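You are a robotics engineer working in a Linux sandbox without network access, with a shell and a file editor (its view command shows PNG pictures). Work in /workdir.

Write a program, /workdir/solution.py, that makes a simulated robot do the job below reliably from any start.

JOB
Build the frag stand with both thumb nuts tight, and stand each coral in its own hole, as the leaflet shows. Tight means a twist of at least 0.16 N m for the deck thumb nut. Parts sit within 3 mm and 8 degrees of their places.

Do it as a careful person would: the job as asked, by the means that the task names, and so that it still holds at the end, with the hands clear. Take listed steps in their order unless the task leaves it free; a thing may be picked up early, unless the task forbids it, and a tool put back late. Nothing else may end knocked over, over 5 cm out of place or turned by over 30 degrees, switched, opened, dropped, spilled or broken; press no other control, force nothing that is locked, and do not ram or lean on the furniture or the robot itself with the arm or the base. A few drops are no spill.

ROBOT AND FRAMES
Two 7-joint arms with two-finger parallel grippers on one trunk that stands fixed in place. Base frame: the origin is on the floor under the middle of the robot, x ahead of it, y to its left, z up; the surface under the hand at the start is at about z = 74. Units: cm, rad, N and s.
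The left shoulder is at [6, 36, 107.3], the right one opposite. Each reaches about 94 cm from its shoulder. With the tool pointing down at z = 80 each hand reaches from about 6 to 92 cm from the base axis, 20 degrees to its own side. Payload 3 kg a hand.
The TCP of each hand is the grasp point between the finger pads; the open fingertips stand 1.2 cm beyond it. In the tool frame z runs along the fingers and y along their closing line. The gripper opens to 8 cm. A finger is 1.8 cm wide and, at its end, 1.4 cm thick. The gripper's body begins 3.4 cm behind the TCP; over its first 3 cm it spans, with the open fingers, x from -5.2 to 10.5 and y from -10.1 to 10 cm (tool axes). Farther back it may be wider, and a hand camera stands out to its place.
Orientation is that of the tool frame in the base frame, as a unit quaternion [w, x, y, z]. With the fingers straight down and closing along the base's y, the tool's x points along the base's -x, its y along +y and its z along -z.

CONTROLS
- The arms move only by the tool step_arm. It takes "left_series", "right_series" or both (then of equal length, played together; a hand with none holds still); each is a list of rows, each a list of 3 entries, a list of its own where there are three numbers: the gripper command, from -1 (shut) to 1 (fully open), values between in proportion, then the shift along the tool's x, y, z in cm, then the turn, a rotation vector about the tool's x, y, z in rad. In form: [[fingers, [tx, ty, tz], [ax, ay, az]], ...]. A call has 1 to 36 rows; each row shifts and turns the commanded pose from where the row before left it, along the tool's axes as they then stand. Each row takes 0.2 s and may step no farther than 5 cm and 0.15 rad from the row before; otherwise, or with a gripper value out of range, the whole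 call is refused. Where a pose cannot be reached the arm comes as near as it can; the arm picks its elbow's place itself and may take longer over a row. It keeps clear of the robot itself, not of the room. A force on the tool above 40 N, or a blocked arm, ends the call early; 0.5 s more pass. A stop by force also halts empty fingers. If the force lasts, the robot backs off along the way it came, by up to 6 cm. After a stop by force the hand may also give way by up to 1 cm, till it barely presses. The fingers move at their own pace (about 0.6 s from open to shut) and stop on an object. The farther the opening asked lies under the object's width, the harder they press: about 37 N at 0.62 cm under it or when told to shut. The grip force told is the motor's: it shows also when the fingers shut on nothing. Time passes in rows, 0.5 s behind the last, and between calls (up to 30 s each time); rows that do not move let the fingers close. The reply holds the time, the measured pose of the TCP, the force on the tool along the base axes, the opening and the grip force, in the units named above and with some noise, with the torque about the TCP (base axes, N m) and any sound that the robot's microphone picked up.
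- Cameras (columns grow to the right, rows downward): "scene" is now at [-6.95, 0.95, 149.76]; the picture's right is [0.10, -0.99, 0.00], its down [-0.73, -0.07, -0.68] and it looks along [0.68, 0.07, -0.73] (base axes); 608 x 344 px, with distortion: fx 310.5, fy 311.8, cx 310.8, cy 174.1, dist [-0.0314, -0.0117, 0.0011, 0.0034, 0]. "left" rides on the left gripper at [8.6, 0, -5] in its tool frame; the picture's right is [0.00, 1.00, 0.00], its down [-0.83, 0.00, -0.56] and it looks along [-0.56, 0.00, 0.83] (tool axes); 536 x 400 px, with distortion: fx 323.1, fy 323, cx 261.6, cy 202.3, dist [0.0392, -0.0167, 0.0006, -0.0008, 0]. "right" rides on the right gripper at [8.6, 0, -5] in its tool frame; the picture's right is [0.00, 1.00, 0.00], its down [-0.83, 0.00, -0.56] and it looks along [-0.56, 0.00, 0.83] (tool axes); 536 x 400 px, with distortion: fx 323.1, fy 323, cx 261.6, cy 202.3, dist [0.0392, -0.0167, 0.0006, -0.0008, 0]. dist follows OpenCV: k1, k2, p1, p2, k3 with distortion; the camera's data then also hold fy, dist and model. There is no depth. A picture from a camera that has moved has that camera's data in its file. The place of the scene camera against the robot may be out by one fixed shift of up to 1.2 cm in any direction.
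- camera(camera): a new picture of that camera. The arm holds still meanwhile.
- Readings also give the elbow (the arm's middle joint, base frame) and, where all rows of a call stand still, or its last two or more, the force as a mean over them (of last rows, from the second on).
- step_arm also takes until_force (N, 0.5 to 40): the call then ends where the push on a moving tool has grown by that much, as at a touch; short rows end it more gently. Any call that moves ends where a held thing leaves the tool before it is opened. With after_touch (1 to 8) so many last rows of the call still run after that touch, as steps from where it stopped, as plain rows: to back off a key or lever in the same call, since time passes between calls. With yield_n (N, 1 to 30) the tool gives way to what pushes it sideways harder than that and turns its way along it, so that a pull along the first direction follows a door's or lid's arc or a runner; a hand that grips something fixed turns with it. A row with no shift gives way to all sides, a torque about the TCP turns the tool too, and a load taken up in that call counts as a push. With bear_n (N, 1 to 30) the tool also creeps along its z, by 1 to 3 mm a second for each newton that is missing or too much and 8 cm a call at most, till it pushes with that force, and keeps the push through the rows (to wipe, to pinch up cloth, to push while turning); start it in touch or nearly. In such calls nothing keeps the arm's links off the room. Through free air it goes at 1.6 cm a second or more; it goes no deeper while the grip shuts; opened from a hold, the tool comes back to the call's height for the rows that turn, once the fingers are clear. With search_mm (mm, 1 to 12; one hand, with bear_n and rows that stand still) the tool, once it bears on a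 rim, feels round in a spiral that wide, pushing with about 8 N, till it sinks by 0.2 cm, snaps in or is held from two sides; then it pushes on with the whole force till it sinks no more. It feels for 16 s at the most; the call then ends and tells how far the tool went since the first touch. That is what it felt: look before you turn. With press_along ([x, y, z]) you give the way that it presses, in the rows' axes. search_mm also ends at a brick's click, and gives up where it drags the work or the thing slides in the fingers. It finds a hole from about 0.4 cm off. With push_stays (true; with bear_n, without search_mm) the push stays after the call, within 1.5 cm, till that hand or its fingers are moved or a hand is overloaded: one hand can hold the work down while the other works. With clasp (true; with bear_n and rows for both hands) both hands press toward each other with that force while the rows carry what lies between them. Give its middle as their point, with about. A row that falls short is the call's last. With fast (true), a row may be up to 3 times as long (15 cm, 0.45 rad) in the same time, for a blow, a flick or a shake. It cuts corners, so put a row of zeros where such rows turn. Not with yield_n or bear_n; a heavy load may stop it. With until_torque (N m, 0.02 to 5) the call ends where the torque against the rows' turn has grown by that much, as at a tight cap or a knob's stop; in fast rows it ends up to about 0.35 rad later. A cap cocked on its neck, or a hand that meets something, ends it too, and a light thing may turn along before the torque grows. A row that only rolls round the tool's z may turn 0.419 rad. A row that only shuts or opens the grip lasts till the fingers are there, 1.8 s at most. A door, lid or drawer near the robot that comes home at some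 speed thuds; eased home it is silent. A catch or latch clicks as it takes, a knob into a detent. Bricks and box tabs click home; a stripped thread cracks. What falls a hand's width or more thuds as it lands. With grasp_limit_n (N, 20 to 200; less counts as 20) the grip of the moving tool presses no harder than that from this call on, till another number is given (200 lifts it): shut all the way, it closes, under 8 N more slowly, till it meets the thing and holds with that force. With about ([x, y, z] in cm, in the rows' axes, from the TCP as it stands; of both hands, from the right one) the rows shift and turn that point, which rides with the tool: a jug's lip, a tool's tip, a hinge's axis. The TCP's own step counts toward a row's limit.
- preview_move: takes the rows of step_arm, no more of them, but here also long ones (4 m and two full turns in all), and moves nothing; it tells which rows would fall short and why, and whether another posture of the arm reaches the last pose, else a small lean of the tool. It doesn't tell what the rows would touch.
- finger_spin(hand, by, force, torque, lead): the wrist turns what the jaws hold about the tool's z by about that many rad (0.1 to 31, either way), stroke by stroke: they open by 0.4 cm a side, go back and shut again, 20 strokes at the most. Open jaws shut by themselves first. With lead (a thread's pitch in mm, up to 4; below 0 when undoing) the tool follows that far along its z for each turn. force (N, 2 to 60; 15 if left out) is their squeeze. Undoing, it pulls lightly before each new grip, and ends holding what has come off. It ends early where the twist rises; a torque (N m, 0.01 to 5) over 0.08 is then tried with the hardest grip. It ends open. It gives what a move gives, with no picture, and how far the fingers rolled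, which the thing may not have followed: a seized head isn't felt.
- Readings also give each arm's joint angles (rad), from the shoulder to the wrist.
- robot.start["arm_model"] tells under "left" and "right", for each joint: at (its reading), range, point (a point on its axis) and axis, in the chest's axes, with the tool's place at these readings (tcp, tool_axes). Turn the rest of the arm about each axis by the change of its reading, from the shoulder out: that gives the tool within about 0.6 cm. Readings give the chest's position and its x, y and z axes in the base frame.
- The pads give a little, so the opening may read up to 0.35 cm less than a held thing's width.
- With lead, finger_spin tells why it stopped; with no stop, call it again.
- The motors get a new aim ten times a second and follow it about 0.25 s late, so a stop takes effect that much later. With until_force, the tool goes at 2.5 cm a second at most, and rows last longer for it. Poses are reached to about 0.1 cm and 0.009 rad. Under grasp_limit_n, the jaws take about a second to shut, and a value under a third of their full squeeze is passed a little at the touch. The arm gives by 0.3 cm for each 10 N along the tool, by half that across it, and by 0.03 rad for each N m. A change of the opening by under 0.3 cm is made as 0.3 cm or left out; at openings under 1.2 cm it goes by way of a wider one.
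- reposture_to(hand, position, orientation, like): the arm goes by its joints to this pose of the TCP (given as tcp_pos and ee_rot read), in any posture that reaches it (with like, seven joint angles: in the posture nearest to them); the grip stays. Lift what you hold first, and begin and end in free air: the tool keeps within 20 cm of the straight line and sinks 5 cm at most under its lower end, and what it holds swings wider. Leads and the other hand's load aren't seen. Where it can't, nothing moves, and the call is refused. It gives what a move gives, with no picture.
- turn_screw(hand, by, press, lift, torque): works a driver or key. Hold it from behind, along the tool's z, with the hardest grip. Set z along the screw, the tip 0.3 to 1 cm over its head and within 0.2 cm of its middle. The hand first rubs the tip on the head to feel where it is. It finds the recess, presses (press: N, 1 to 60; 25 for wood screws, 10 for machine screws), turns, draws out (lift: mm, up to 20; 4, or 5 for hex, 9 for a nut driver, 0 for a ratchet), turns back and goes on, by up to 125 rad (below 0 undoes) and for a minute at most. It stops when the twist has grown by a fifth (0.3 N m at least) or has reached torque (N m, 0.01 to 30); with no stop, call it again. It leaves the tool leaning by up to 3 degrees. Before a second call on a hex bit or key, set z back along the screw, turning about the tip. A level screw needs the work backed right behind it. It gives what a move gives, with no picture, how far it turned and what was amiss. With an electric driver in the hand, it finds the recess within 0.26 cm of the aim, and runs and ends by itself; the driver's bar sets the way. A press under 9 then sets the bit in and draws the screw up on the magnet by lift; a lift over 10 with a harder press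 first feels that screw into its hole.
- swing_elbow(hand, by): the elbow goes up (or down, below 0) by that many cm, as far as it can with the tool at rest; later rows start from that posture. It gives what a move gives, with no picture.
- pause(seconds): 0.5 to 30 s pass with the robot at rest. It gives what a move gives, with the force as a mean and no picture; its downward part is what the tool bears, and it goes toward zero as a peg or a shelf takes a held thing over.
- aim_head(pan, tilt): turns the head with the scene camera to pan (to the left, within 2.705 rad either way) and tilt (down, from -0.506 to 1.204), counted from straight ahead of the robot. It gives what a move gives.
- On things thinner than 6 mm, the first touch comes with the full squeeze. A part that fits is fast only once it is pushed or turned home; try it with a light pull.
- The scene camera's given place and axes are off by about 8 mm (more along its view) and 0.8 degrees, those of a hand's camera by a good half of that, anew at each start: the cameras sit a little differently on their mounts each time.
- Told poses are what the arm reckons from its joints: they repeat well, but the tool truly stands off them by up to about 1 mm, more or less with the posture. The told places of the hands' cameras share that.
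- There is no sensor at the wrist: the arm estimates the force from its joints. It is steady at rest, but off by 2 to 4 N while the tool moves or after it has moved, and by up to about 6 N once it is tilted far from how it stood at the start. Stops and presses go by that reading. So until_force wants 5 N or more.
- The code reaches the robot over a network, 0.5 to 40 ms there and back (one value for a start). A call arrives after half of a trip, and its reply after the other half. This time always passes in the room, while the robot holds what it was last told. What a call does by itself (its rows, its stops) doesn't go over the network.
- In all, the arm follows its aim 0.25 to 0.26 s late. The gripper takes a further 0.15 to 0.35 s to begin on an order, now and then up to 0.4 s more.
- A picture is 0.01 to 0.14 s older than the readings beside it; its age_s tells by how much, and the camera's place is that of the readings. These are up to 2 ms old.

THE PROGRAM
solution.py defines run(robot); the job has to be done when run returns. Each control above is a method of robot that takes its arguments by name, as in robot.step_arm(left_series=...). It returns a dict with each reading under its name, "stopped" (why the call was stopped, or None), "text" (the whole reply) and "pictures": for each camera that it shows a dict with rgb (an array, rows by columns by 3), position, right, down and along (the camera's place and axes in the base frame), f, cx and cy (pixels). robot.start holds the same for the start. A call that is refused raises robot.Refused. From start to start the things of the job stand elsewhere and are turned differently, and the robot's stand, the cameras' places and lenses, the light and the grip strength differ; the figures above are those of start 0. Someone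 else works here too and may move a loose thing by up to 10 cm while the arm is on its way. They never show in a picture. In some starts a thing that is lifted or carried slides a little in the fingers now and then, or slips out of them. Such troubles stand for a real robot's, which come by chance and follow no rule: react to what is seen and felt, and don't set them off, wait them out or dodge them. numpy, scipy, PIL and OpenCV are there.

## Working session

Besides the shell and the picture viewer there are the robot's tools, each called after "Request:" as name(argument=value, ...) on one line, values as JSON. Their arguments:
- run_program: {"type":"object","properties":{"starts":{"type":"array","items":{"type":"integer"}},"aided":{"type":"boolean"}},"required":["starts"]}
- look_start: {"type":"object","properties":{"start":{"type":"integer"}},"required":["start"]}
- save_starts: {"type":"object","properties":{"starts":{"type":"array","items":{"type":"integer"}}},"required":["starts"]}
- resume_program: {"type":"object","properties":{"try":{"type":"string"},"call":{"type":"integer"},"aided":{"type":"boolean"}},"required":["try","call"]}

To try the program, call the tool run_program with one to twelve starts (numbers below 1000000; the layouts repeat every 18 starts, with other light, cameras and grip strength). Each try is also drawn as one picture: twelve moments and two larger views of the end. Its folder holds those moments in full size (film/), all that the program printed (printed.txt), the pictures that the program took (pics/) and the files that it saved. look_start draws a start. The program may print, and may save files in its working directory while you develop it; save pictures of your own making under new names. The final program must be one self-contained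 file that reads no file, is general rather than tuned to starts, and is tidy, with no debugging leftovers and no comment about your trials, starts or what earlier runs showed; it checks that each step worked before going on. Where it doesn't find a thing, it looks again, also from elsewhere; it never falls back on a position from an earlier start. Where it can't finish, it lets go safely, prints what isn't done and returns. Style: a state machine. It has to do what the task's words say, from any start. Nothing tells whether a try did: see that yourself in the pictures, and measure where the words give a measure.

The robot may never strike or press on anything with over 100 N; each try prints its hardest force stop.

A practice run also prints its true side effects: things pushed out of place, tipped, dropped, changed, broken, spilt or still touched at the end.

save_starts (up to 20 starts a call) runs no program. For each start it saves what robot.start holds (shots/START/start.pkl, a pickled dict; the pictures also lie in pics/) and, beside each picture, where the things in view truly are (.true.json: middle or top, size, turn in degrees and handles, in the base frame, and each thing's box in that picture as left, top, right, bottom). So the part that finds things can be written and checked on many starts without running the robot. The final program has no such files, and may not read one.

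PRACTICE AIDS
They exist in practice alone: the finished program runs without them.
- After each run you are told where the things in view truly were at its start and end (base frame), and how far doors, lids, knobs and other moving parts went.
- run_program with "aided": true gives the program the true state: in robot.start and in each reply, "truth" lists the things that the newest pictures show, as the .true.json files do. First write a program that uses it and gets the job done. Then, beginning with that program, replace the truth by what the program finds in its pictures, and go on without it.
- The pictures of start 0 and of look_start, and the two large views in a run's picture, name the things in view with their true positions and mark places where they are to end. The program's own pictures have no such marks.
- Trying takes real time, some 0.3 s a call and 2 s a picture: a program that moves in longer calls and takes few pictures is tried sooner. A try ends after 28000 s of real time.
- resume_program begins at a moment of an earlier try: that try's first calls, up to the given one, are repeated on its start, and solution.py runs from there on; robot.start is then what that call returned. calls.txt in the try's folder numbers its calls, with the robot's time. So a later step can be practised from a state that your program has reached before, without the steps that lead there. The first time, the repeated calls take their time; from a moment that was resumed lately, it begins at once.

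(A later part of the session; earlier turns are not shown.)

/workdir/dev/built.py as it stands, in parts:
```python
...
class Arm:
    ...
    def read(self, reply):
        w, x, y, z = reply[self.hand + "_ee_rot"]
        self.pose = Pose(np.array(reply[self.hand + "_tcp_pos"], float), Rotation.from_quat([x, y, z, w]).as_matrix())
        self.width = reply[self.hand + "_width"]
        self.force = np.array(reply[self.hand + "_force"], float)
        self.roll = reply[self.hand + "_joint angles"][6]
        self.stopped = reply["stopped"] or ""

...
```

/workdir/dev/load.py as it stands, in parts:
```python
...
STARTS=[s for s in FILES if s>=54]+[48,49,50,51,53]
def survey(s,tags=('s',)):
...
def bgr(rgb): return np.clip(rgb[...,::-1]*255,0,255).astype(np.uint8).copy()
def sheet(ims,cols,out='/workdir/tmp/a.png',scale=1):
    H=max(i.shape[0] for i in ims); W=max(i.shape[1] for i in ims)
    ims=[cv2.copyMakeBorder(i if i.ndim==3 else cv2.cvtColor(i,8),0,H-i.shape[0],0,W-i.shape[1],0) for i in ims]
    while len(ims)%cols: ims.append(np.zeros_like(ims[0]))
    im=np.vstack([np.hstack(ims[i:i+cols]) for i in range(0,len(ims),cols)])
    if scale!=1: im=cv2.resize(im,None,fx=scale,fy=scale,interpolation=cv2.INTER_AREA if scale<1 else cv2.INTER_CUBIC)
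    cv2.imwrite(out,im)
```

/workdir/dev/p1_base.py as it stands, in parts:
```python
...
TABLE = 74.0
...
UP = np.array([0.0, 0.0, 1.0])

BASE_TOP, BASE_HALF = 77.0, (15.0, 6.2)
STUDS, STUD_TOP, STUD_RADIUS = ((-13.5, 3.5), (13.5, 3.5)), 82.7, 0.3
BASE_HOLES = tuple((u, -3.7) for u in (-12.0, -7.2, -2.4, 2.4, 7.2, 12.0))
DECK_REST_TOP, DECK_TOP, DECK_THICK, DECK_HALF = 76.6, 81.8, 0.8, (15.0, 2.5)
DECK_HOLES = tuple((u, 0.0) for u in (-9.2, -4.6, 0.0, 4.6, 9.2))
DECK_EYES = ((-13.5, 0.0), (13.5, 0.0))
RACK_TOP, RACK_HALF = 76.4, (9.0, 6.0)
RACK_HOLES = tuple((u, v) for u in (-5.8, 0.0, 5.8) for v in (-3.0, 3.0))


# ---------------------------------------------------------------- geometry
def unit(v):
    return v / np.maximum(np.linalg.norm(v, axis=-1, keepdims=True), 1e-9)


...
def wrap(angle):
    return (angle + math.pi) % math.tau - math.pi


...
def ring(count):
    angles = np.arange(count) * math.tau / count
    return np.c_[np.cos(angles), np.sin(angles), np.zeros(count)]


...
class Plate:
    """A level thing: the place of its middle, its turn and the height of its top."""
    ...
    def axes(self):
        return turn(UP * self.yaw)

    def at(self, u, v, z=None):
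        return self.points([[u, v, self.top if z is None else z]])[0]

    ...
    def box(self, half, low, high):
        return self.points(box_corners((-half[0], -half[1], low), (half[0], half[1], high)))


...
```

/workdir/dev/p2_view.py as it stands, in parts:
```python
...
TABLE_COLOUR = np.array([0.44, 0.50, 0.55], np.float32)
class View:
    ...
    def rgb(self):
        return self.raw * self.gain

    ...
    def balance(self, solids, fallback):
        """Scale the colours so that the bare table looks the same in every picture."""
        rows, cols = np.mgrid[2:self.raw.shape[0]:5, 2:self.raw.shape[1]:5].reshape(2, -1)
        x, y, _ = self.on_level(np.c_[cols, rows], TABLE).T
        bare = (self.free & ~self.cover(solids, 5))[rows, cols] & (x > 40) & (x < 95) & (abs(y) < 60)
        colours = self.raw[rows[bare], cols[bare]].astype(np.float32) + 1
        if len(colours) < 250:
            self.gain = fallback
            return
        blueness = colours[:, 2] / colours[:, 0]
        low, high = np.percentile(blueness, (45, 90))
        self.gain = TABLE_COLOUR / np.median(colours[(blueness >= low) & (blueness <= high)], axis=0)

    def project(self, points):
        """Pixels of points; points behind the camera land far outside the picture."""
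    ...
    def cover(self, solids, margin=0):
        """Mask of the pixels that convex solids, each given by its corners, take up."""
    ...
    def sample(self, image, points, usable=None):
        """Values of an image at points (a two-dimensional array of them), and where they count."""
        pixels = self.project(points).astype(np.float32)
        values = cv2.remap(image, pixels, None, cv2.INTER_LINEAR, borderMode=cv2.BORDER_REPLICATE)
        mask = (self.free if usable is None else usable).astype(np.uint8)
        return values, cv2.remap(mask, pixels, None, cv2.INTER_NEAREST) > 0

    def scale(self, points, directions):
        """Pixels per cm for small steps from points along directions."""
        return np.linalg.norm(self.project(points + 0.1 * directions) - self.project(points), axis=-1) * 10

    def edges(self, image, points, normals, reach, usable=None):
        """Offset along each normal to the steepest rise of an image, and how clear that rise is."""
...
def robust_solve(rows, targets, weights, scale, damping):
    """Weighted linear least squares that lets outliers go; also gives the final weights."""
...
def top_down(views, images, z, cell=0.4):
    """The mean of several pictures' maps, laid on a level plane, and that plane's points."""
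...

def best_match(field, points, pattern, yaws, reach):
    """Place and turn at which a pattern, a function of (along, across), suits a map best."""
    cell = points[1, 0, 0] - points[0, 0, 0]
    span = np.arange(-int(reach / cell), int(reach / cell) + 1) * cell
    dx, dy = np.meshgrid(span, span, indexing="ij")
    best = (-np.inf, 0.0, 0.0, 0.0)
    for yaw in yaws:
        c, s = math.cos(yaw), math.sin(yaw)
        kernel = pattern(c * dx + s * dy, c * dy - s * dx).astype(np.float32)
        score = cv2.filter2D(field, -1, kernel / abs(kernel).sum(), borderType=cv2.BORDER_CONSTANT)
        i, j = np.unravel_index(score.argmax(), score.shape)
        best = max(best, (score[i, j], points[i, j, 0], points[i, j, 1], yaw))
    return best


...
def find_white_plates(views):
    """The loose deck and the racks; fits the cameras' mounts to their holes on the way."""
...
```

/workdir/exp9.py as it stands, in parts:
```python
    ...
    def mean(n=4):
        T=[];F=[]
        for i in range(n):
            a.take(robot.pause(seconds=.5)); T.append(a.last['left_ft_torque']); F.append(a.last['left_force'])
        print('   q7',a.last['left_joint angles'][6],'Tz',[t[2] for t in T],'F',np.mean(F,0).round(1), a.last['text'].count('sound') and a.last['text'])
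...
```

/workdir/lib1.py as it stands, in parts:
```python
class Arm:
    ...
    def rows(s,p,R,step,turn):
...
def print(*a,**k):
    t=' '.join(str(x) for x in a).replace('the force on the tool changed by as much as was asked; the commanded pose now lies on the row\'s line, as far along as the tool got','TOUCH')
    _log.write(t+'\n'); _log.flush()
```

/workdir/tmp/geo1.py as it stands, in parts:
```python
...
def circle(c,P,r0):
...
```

View /workdir/tmp/a.png

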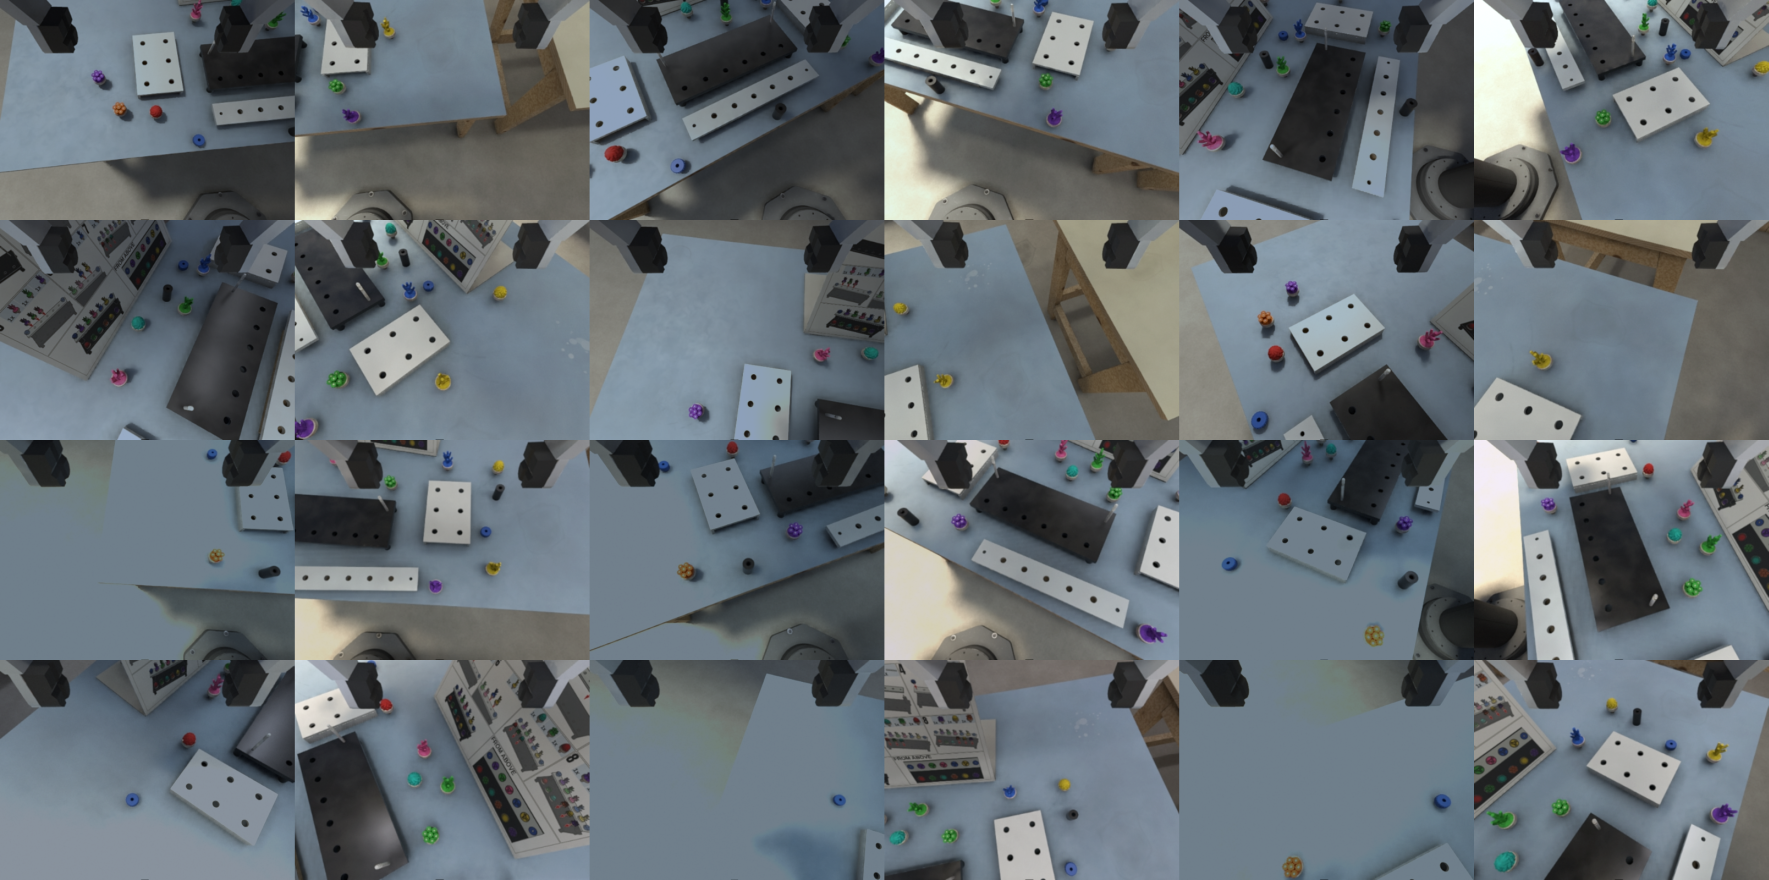

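```bash
cd /workdir && cat > tmp/t2.py <<'EOF'
import sys; sys.path.insert(0,'/workdir/dev')
from load import *
views,truth=survey(65)
sheet([views[i].raw[::-1,::-1,::-1] for i in (0,2,4,6,10,14)],3)
for s in STARTS:
    views,truth=survey(s); print(s,[int(100*(v.raw.min(2)>235).mean()) for v in views])
EOF
python3 tmp/t2.py
```

```text
54 [10, 3, 0, 0, 0, 5, 0, 7, 4, 5, 0, 6, 4, 4, 4, 3]
55 [1, 0, 0, 0, 0, 0, 0, 0, 25, 0, 0, 0, 0, 0, 0, 0]
56 [0, 0, 0, 0, 0, 0, 0, 0, 0, 0, 3, 0, 0, 0, 1, 0]
57 [0, 0, 0, 0, 0, 3, 0, 0, 0, 0, 0, 0, 0, 0, 0, 0]
58 [0, 3, 0, 0, 0, 0, 0, 0, 0, 1, 1, 0, 0, 0, 0, 0]
59 [0, 0, 0, 0, 0, 1, 0, 0, 0, 0, 0, 0, 0, 0, 0, 0]
60 [0, 0, 0, 0, 0, 13, 0, 3, 0, 3, 0, 3, 0, 0, 0, 0]
61 [0, 0, 0, 2, 0, 1, 0, 3, 0, 5, 0, 2, 4, 1, 0, 2]
62 [0, 3, 3, 3, 0, 5, 0, 0, 0, 5, 7, 6, 2, 2, 0, 0]
63 [0, 0, 6, 0, 4, 0, 0, 0, 3, 0, 0, 0, 1, 0, 0, 1]
64 [2, 0, 0, 1, 0, 1, 0, 0, 13, 0, 2, 0, 0, 0, 0, 0]
65 [66, 0, 36, 1, 44, 4, 34, 0, 60, 0, 74, 0, 25, 0, 63, 0]
48 [0, 0, 0, 0, 0, 0, 0, 0, 0, 0]
49 [0, 3, 0, 0, 0, 1, 0, 0, 3, 3]
50 [4, 0, 0, 0, 0, 0, 2, 0, 0, 0]
51 [1, 3, 0, 0, 0, 10, 0, 0, 4, 4]
53 [4, 0, 0, 0, 0, 0, 1, 0, 0, 0]
```

View /workdir/tmp/a.png

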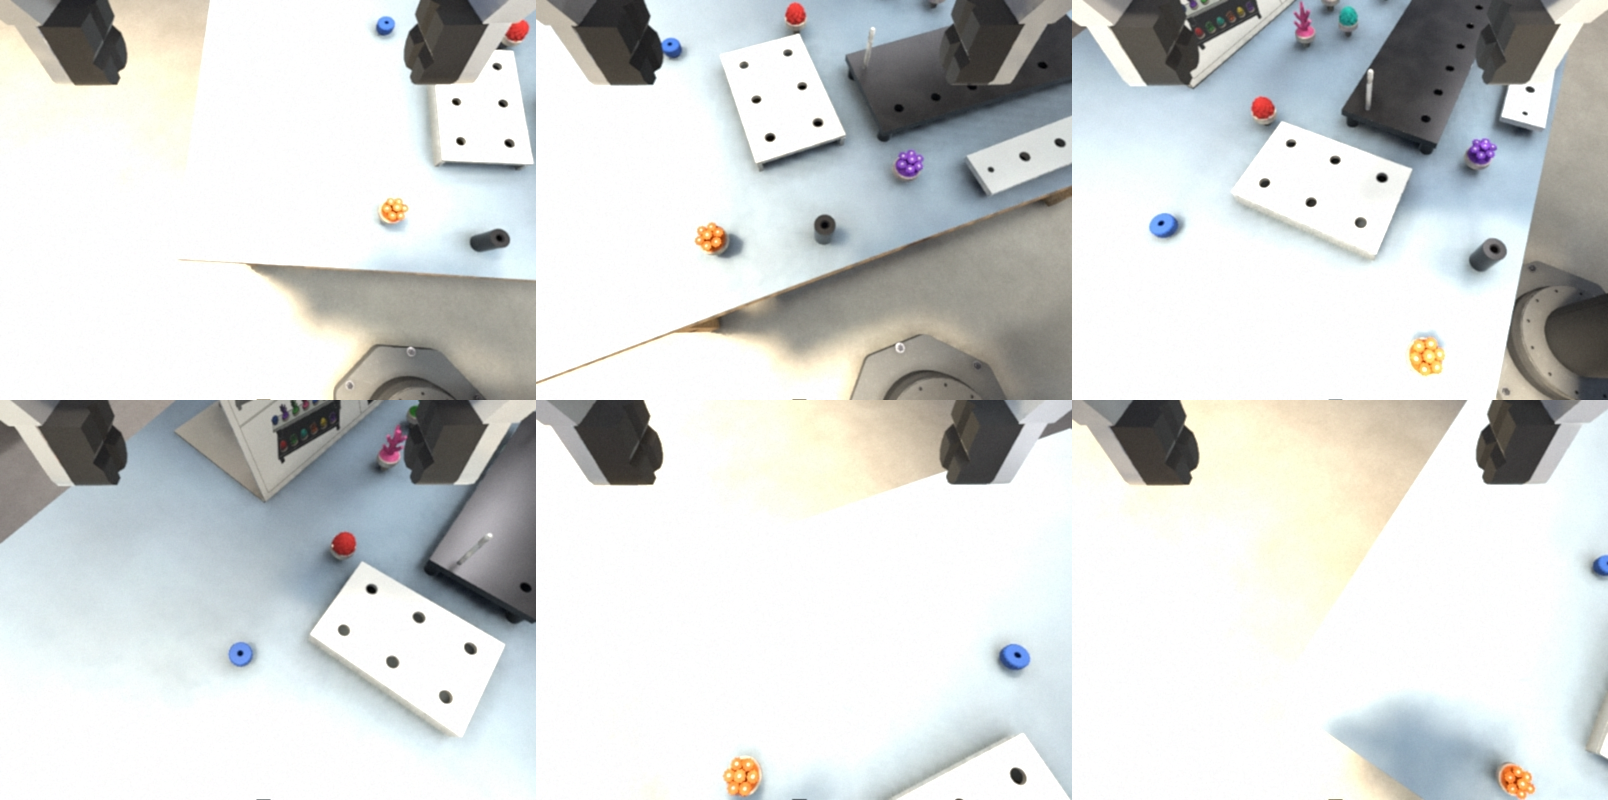

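```bash
cd /workdir && python3 - <<'EOF'
import re
s=open('dev/p2_view.py').read()
s=s.replace("""        colours = self.raw[rows[bare], cols[bare]].astype(np.float32) + 1
""","""        colours = self.raw[rows[bare], cols[bare]].astype(np.float32) + 1
        colours = colours[colours.max(axis=1) < 243]
""")
open('dev/p2_view.py','w').write(s)
EOF
cat > tmp/t6.py <<'EOF'
import sys; sys.path.insert(0,'/workdir/dev')
from load import *
from collections import defaultdict
H=defaultdict(list); T=[]
for s in STARTS:
    views,truth=survey(s); find_white_plates(views)
    for v in views:
        hsv=cv2.cvtColor(v.rgb.astype(np.float32),cv2.COLOR_RGB2HSV)
        for k,t in truth.items():
            for t in (t if isinstance(t,list) else [t]):
                if t['tilt']>5 or k in('upper deck','frag stand base'): continue
                c=np.array(t['centre'],float); c[2]={'deck spacer':76,'deck thumb nut':75.3}.get(k,77.2)
                p=v.project(c); d=np.linalg.norm(c-v.place)
                if not(10<p[0]<526 and 10<p[1]<390) or not v.free[int(p[1]),int(p[0])] or d>48: continue
                r=int(.9*323/d); x,y=p.round().astype(int); q=hsv[max(0,y-r):y+r+1,max(0,x-r):x+r+1].reshape(-1,3)
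                if k!='deck spacer': q=q[q[:,1]>=np.median(q[:,1])]
                H[k].append((s,np.angle(np.exp(1j*np.radians(q[:,0])).mean(),deg=True)%360,*np.median(q[:,1:],0)))
        P=np.stack(np.meshgrid(np.arange(45,80,1.),np.arange(-55,55,1.),[74.]),-1)[:,:,0]
        a,seen=v.sample(hsv,P); a=a[seen]; a=a[(abs(a[:,0]-210)<30)&(a[:,2]>.25)]
        if len(a)>100: T.append(np.percentile(a[:,1],[50,90,96]))
for k,L in H.items():
    L=np.array(L); h=L[:,1]; m=np.median(h); h=(h-m+180)%360-180+m
    per=[np.median(h[L[:,0]==s]) for s in set(L[:,0])]
    print(f'{k:22s}',len(L),'hue',np.percentile(h,[2,10,50,90,98]).round(0),'per start',round(min(per)),round(max(per)),'sat',np.percentile(L[:,2],[2,10,50,90]),'val',np.percentile(L[:,3],[2,50,90,98]))
print('table sat',np.percentile(T,[5,50,95,100],axis=0))
EOF
python3 tmp/t6.py
```

```text
deck spacer            138 hue [ 48. 185. 212. 225. 295.] per start 206 220 sat [0.03 0.07 0.18 0.24] val [0.11 0.14 0.24 0.33]
red dome coral         71 hue [0. 0. 2. 2. 3.] per start 1 2 sat [0.73 0.74 0.75 0.78] val [0.41 0.54 0.61 0.66]
teal dome coral        68 hue [170. 172. 173. 175. 177.] per start 171 176 sat [0.74 0.75 0.77 0.79] val [0.36 0.47 0.55 0.6 ]
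orange polyp coral     71 hue [19. 20. 21. 23. 30.] per start 19 27 sat [0.69 0.77 0.82 0.87] val [0.39 0.48 0.55 0.63]
blue branch coral      60 hue [221. 221. 222. 222. 223.] per start 221 222 sat [0.73 0.74 0.77 0.82] val [0.27 0.36 0.43 0.45]
yellow branch coral    67 hue [50. 50. 51. 52. 52.] per start 50 52 sat [0.8  0.81 0.83 0.86] val [0.24 0.35 0.44 0.47]
yellow dome coral      51 hue [51. 52. 52. 53. 54.] per start 51 54 sat [0.76 0.76 0.78 0.8 ] val [0.49 0.57 0.64 0.68]
deck thumb nut         79 hue [220. 221. 222. 224. 225.] per start 221 223 sat [0.47 0.53 0.64 0.74] val [0.42 0.54 0.61 0.68]
green branch coral     61 hue [116. 117. 119. 122. 123.] per start 117 122 sat [0.65 0.66 0.68 0.71] val [0.21 0.3  0.35 0.38]
pink branch coral      66 hue [329. 331. 334. 337. 339.] per start 331 338 sat [0.61 0.62 0.64 0.67] val [0.27 0.4  0.5  0.51]
purple branch coral    56 hue [263. 264. 266. 268. 269.] per start 264 268 sat [0.65 0.67 0.69 0.72] val [0.26 0.33 0.39 0.41]
green polyp coral      60 hue [116. 116. 118. 119. 120.] per start 116 120 sat [0.61 0.62 0.64 0.68] val [0.28 0.39 0.45 0.46]
purple polyp coral     49 hue [266. 267. 268. 271. 273.] per start 267 272 sat [0.62 0.63 0.65 0.68] val [0.31 0.42 0.48 0.5 ]
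table sat [[0.16 0.2  0.21]
 [0.2  0.22 0.23]
 [0.21 0.25 0.26]
 [0.22 0.29 0.3 ]]
```

```bash
cd /workdir && python3 - <<'EOF'
s=open('dev/p1_base.py').read()
s=s.replace("""BASE_TOP, BASE_HALF = 77.0, (15.0, 6.2)""","""BASE_TOP, BASE_THICK, BASE_HALF = 77.0, 0.8, (15.0, 6.2)""")
s=s.replace("""for v in (-3.0, 3.0))
""","""for v in (-3.0, 3.0))
LEAFLET_HALF, LEAFLET_DEPTH, LEAFLET_TOP = 21.0, 20.0, 96.0
""")
open('dev/p1_base.py','w').write(s)
EOF
cat > dev/p3_plates.py <<'EOF'
# ---------------------------------------------------------------- base, deck and leaflet

def rim_marks(view, plate, half, thick, corner):
    """Points and outward normals on a plate's outline, and which lie on a side that shows."""
    points, normals = [], []
    for axis, sign in itertools.product((0, 1), (-1, 1)):
        for along in np.arange(corner - half[1 - axis], half[1 - axis] - corner + 0.01, 0.4):
            points.append([sign * half[0], along, plate.top] if axis == 0 else [along, sign * half[1], plate.top])
            normals.append(sign * np.eye(3)[axis])
    points, normals = plate.points(points), np.array(normals) @ plate.axes.T
    shows = ((view.place - points) * normals).sum(axis=1) > 0
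    return points - np.outer(shows, UP * thick), normals, shows


def hole_marks(plate, holes, radius):
    spokes = ring(16)
    points = np.concatenate([plate.at(u, v) + radius * spokes for u, v in holes])
    return points, np.tile(spokes, (len(holes), 1))


def base_marks(view, base, fine):
    """The base's edges as (image, points, direction in which the image brightens, weight)."""
    blue = np.ascontiguousarray(view.rgb[..., 2])
    points, normals, shows = rim_marks(view, base, BASE_HALF, BASE_THICK, 1.8)
    marks = [(blue, points, normals, np.where(shows, 0.3, 1.0))]
    if fine:
        marks.append((blue, *hole_marks(base, BASE_HOLES, 0.6), 0.5))
    return marks


def deck_marks(view, deck, fine):
    red = np.ascontiguousarray(view.rgb[..., 0])
    points, normals, shows = rim_marks(view, deck, DECK_HALF, DECK_THICK, 0.5)
    marks = [(red, points, -normals, np.where(shows, 0.0 if fine else 0.3, 1.0))]
    if fine:
        marks += [(red, *hole_marks(deck, DECK_HOLES, 0.6), 1.0), (red, *hole_marks(deck, DECK_EYES, 0.35), 0.5)]
    return marks


def rack_marks(view, rack, fine):
    red = np.ascontiguousarray(view.rgb[..., 0])
    return [(red, *hole_marks(rack, RACK_HOLES, 0.7), 1.0)]


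def mounted_deck(base):
    return Plate(*base.at(0.0, STUDS[0][1])[:2], base.yaw, DECK_TOP)


def track(plate, sources, reaches=(1.0, 0.5, 0.25, 0.25)):
    """Fit a plate's place and turn to edges; gives it with the share of its edges that were met.

    Each source is a view, a function that gives the marks for a plate, and a mask of usable pixels.
    """
    share = 0.0
    for reach in reaches:
        rows, targets, weights, looked = [], [], [], 1e-6
        for view, marks, usable in sources:
            for image, points, normals, weight in marks(view, plate, reach < 0.6):
                offsets, clear = view.edges(image, points, normals, reach, usable)
                sharp = np.minimum(view.scale(points, normals) / 12, 1.0) ** 2 * weight
                arm = points - [plate.x, plate.y, 0.0]
                rows.append(np.c_[normals[:, :2], np.cross(arm, normals)[:, 2]])
                targets.append(offsets)
                weights.append(clear * sharp)
                looked += (view.sample(image, points[None], usable)[1][0] * sharp).sum()
        step, used = robust_solve(*map(np.concatenate, (rows, targets, weights)), reach / 3, [0.3, 0.3, 40.0])
        plate = Plate(plate.x + step[0], plate.y + step[1], plate.yaw + step[2], plate.top)
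        share = used.sum() / (looked + 5.0)
    return plate, share


def stud_evidence(views, base):
    """How well the pictures show the studs and the holes for a base that stands this way round."""
    total = 0.0
    for view in views:
        grey = view.rgb.mean(axis=2)
        for u, v in STUDS:
            rod = base.points([[u, v, z] for z in np.linspace(78, 82, 9)])
            side = unit(np.cross(rod[0] - view.place, UP))
            values, seen = view.sample(grey, rod[:, None] + np.outer([-0.7, 0, 0.7], side))
            total += (np.clip(values[:, 1] - values[:, ::2].max(axis=1), -0.03, 0.2) * seen.all(axis=1)).sum()
        holes = base.points([[u, v, BASE_TOP] for u, v in BASE_HOLES])
        values, seen = view.sample(grey, holes[:, None] + np.r_[np.zeros((1, 3)), ring(4) * 1.1])
        total += 3 * (np.clip(values[:, 1:].min(axis=1) - values[:, 0], -0.03, 0.2) * seen.all(axis=1)).sum()
    return total


def find_base(views):
    """The dark base with its studs, or None."""
    dark = [np.clip((0.8 - view.rgb[..., 2] / TABLE_COLOUR[2]) * 4, 0, 1) for view in views]
    darkness, points = top_down(views, dark, BASE_TOP)

    def pattern(u, v):
        outside = np.maximum(abs(u) - BASE_HALF[0], abs(v) - BASE_HALF[1])
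        return (outside < 0) - 1.5 * ((outside > 0.4) & (outside < 2.0))

    score, x, y, yaw = best_match(darkness, points, pattern, np.radians(np.arange(0, 180, 3)), 19, (42, 85))
    sources = [(view, base_marks, view.free) for view in views]
    base = track(Plate(x, y, yaw, BASE_TOP), sources, (1.5, 0.8))[0]
    ways = [Plate(base.x, base.y, wrap(base.yaw + half), BASE_TOP) for half in (0, math.pi)]
    base, share = track(max(ways, key=lambda way: stud_evidence(views, way)), sources, (0.5, 0.25))
    return base if share > 0.3 else None


def paper_map(view):
    """Positive where a picture is less blue than the table, negative on the table."""
    rgb = cv2.GaussianBlur(view.rgb, (0, 0), 0.8)
    blueness = (rgb[..., 2] - rgb[..., 0]) / (rgb[..., 2] + rgb[..., 0] + 0.05)
    return np.clip((0.06 - blueness) / 0.04, -1, 1) * (view.raw.max(axis=2) < 245)


def leaflet_marks(view, leaflet, fine):
    foot = [[u, 0.0, TABLE + 0.1] for u in np.arange(1 - LEAFLET_HALF, LEAFLET_HALF, 0.5)]
    sides = [[sign * LEAFLET_HALF, t * LEAFLET_DEPTH, TABLE + t * (LEAFLET_TOP - TABLE)]
             for sign in (-1, 1) for t in np.arange(0.02, 0.4, 0.02)]
    inward = [[0.0, 1.0, 0.0]] * len(foot) + [[-np.sign(u), 0.0, 0.0] for u, _, _ in sides]
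    return [(paper_map(view) + 1, leaflet.points(foot + sides), np.array(inward) @ leaflet.axes.T, 1.0)]


def find_leaflet(views, solids):
    """The middle of the leaflet's front edge, turned so that `across` points up the board."""
    paper, points = top_down(views, [paper_map(view) * ~view.cover(solids, 2) for view in views], TABLE)

    def pattern(u, v):
        width = abs(u) < LEAFLET_HALF
        beside = (abs(u) > LEAFLET_HALF + 0.5) & (abs(u) < LEAFLET_HALF + 6)
        return (width & (v > 0) & (v < 4)) * 1.0 - (width & (v < 0) & (v > -3)) - 2.0 * (beside & (abs(v - 1) < 3))

    score, x, y, yaw = best_match(paper, points, pattern, np.radians(np.arange(-126, -53, 3)), 29, (60, 106))
    if score < 0.25:
        return None
    sources = [(view, leaflet_marks, view.free & ~view.cover(solids, 2)) for view in views]
    return track(Plate(x, y, yaw, LEAFLET_TOP), sources, (1.2, 0.6))[0]


EOF
python3 - <<'EOF'
s=open('/workdir/dev/p2_view.py').read()
s=s.replace('''def best_match(field, points, pattern, yaws, reach):
    """Place and turn at which a pattern, a function of (along, across), suits a map best."""''','''def best_match(image, points, pattern, yaws, reach, x_range):
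    """Score, place and turn at which a pattern, a function of (along, across), suits a map best."""''')
s=s.replace('''        score = cv2.filter2D(field, -1, kernel / abs(kernel).sum(), borderType=cv2.BORDER_CONSTANT)
''','''        score = cv2.filter2D(image, -1, kernel / abs(kernel).sum(), borderType=cv2.BORDER_CONSTANT)
        score[(points[..., 0] < x_range[0]) | (points[..., 0] > x_range[1])] = -1
''')
open('/workdir/dev/p2_view.py','w').write(s)
EOF
cat > tmp/t7.py <<'EOF'
import sys; sys.path.insert(0,'/workdir/dev')
from load import *
ims=[]
bm=S.best_match; sc=[]
def spy(*a):
    r=bm(*a); sc.append(round(float(r[0]),2)); return r
S.best_match=spy
for s in STARTS:
    views,truth=survey(s); deck,racks=find_white_plates(views); t=time.time()
    b=find_base(views); t1=time.time(); tb=truth['frag stand base']
    solids=[b.box(BASE_HALF,74,77),deck.box(DECK_HALF,74,76.6)]+[r.box(RACK_HALF,74,76.4) for r in racks]
    L=find_leaflet(views,solids)
    ev=[stud_evidence(views,Plate(b.x,b.y,b.yaw+h,77)) for h in (0,np.pi)]
    single=[track(b,[(v,base_marks,v.free)]) for v in views]
    E=np.array([[*(np.linalg.norm(p.at(u,0)-b.at(u,0)) for u in(-13.5,13.5)),sh] for p,sh in single if sh>.45])
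    print(s,'%.1f %.1f'%(t1-t,time.time()-t1),sc[-2:],np.array([b.x,b.y])-tb['centre'][:2],round(np.degrees(b.yaw)-tb['yaw'],1),np.round(ev,1),'share %.2f'%track(b,[(v,base_marks,v.free) for v in views],(.25,))[1],'single',len(E),np.median(E,0),E.max(0),'leaf',np.round([L.x,L.y,np.degrees(L.yaw)],1))
    for v in (views[6:8] if s>=54 else views[4:6]):
        im=bgr(v.rgb); P=L.points([[-21,0,74],[21,0,74],[21,LEAFLET_DEPTH,LEAFLET_TOP],[-21,LEAFLET_DEPTH,LEAFLET_TOP],[-21,0,74]])
        for a,c in zip(P,P[1:]):
            for q in v.project(np.linspace(a,c,25)): cv2.circle(im,tuple(q.round().astype(int).tolist()),2,(0,0,255),-1)
        ims.append(im[::-1,::-1])
sheet(ims[:12]+ims[-12:],6,scale=.55)
EOF
python3 tmp/t7.py
```

```text
Traceback (most recent call last):
  File "/workdir/tmp/t7.py", line 11, in <module>
    solids=[b.box(BASE_HALF,74,77),deck.box(DECK_HALF,74,76.6)]+[r.box(RACK_HALF,74,76.4) for r in racks]
            ^^^^^
AttributeError: 'NoneType' object has no attribute 'box'
```

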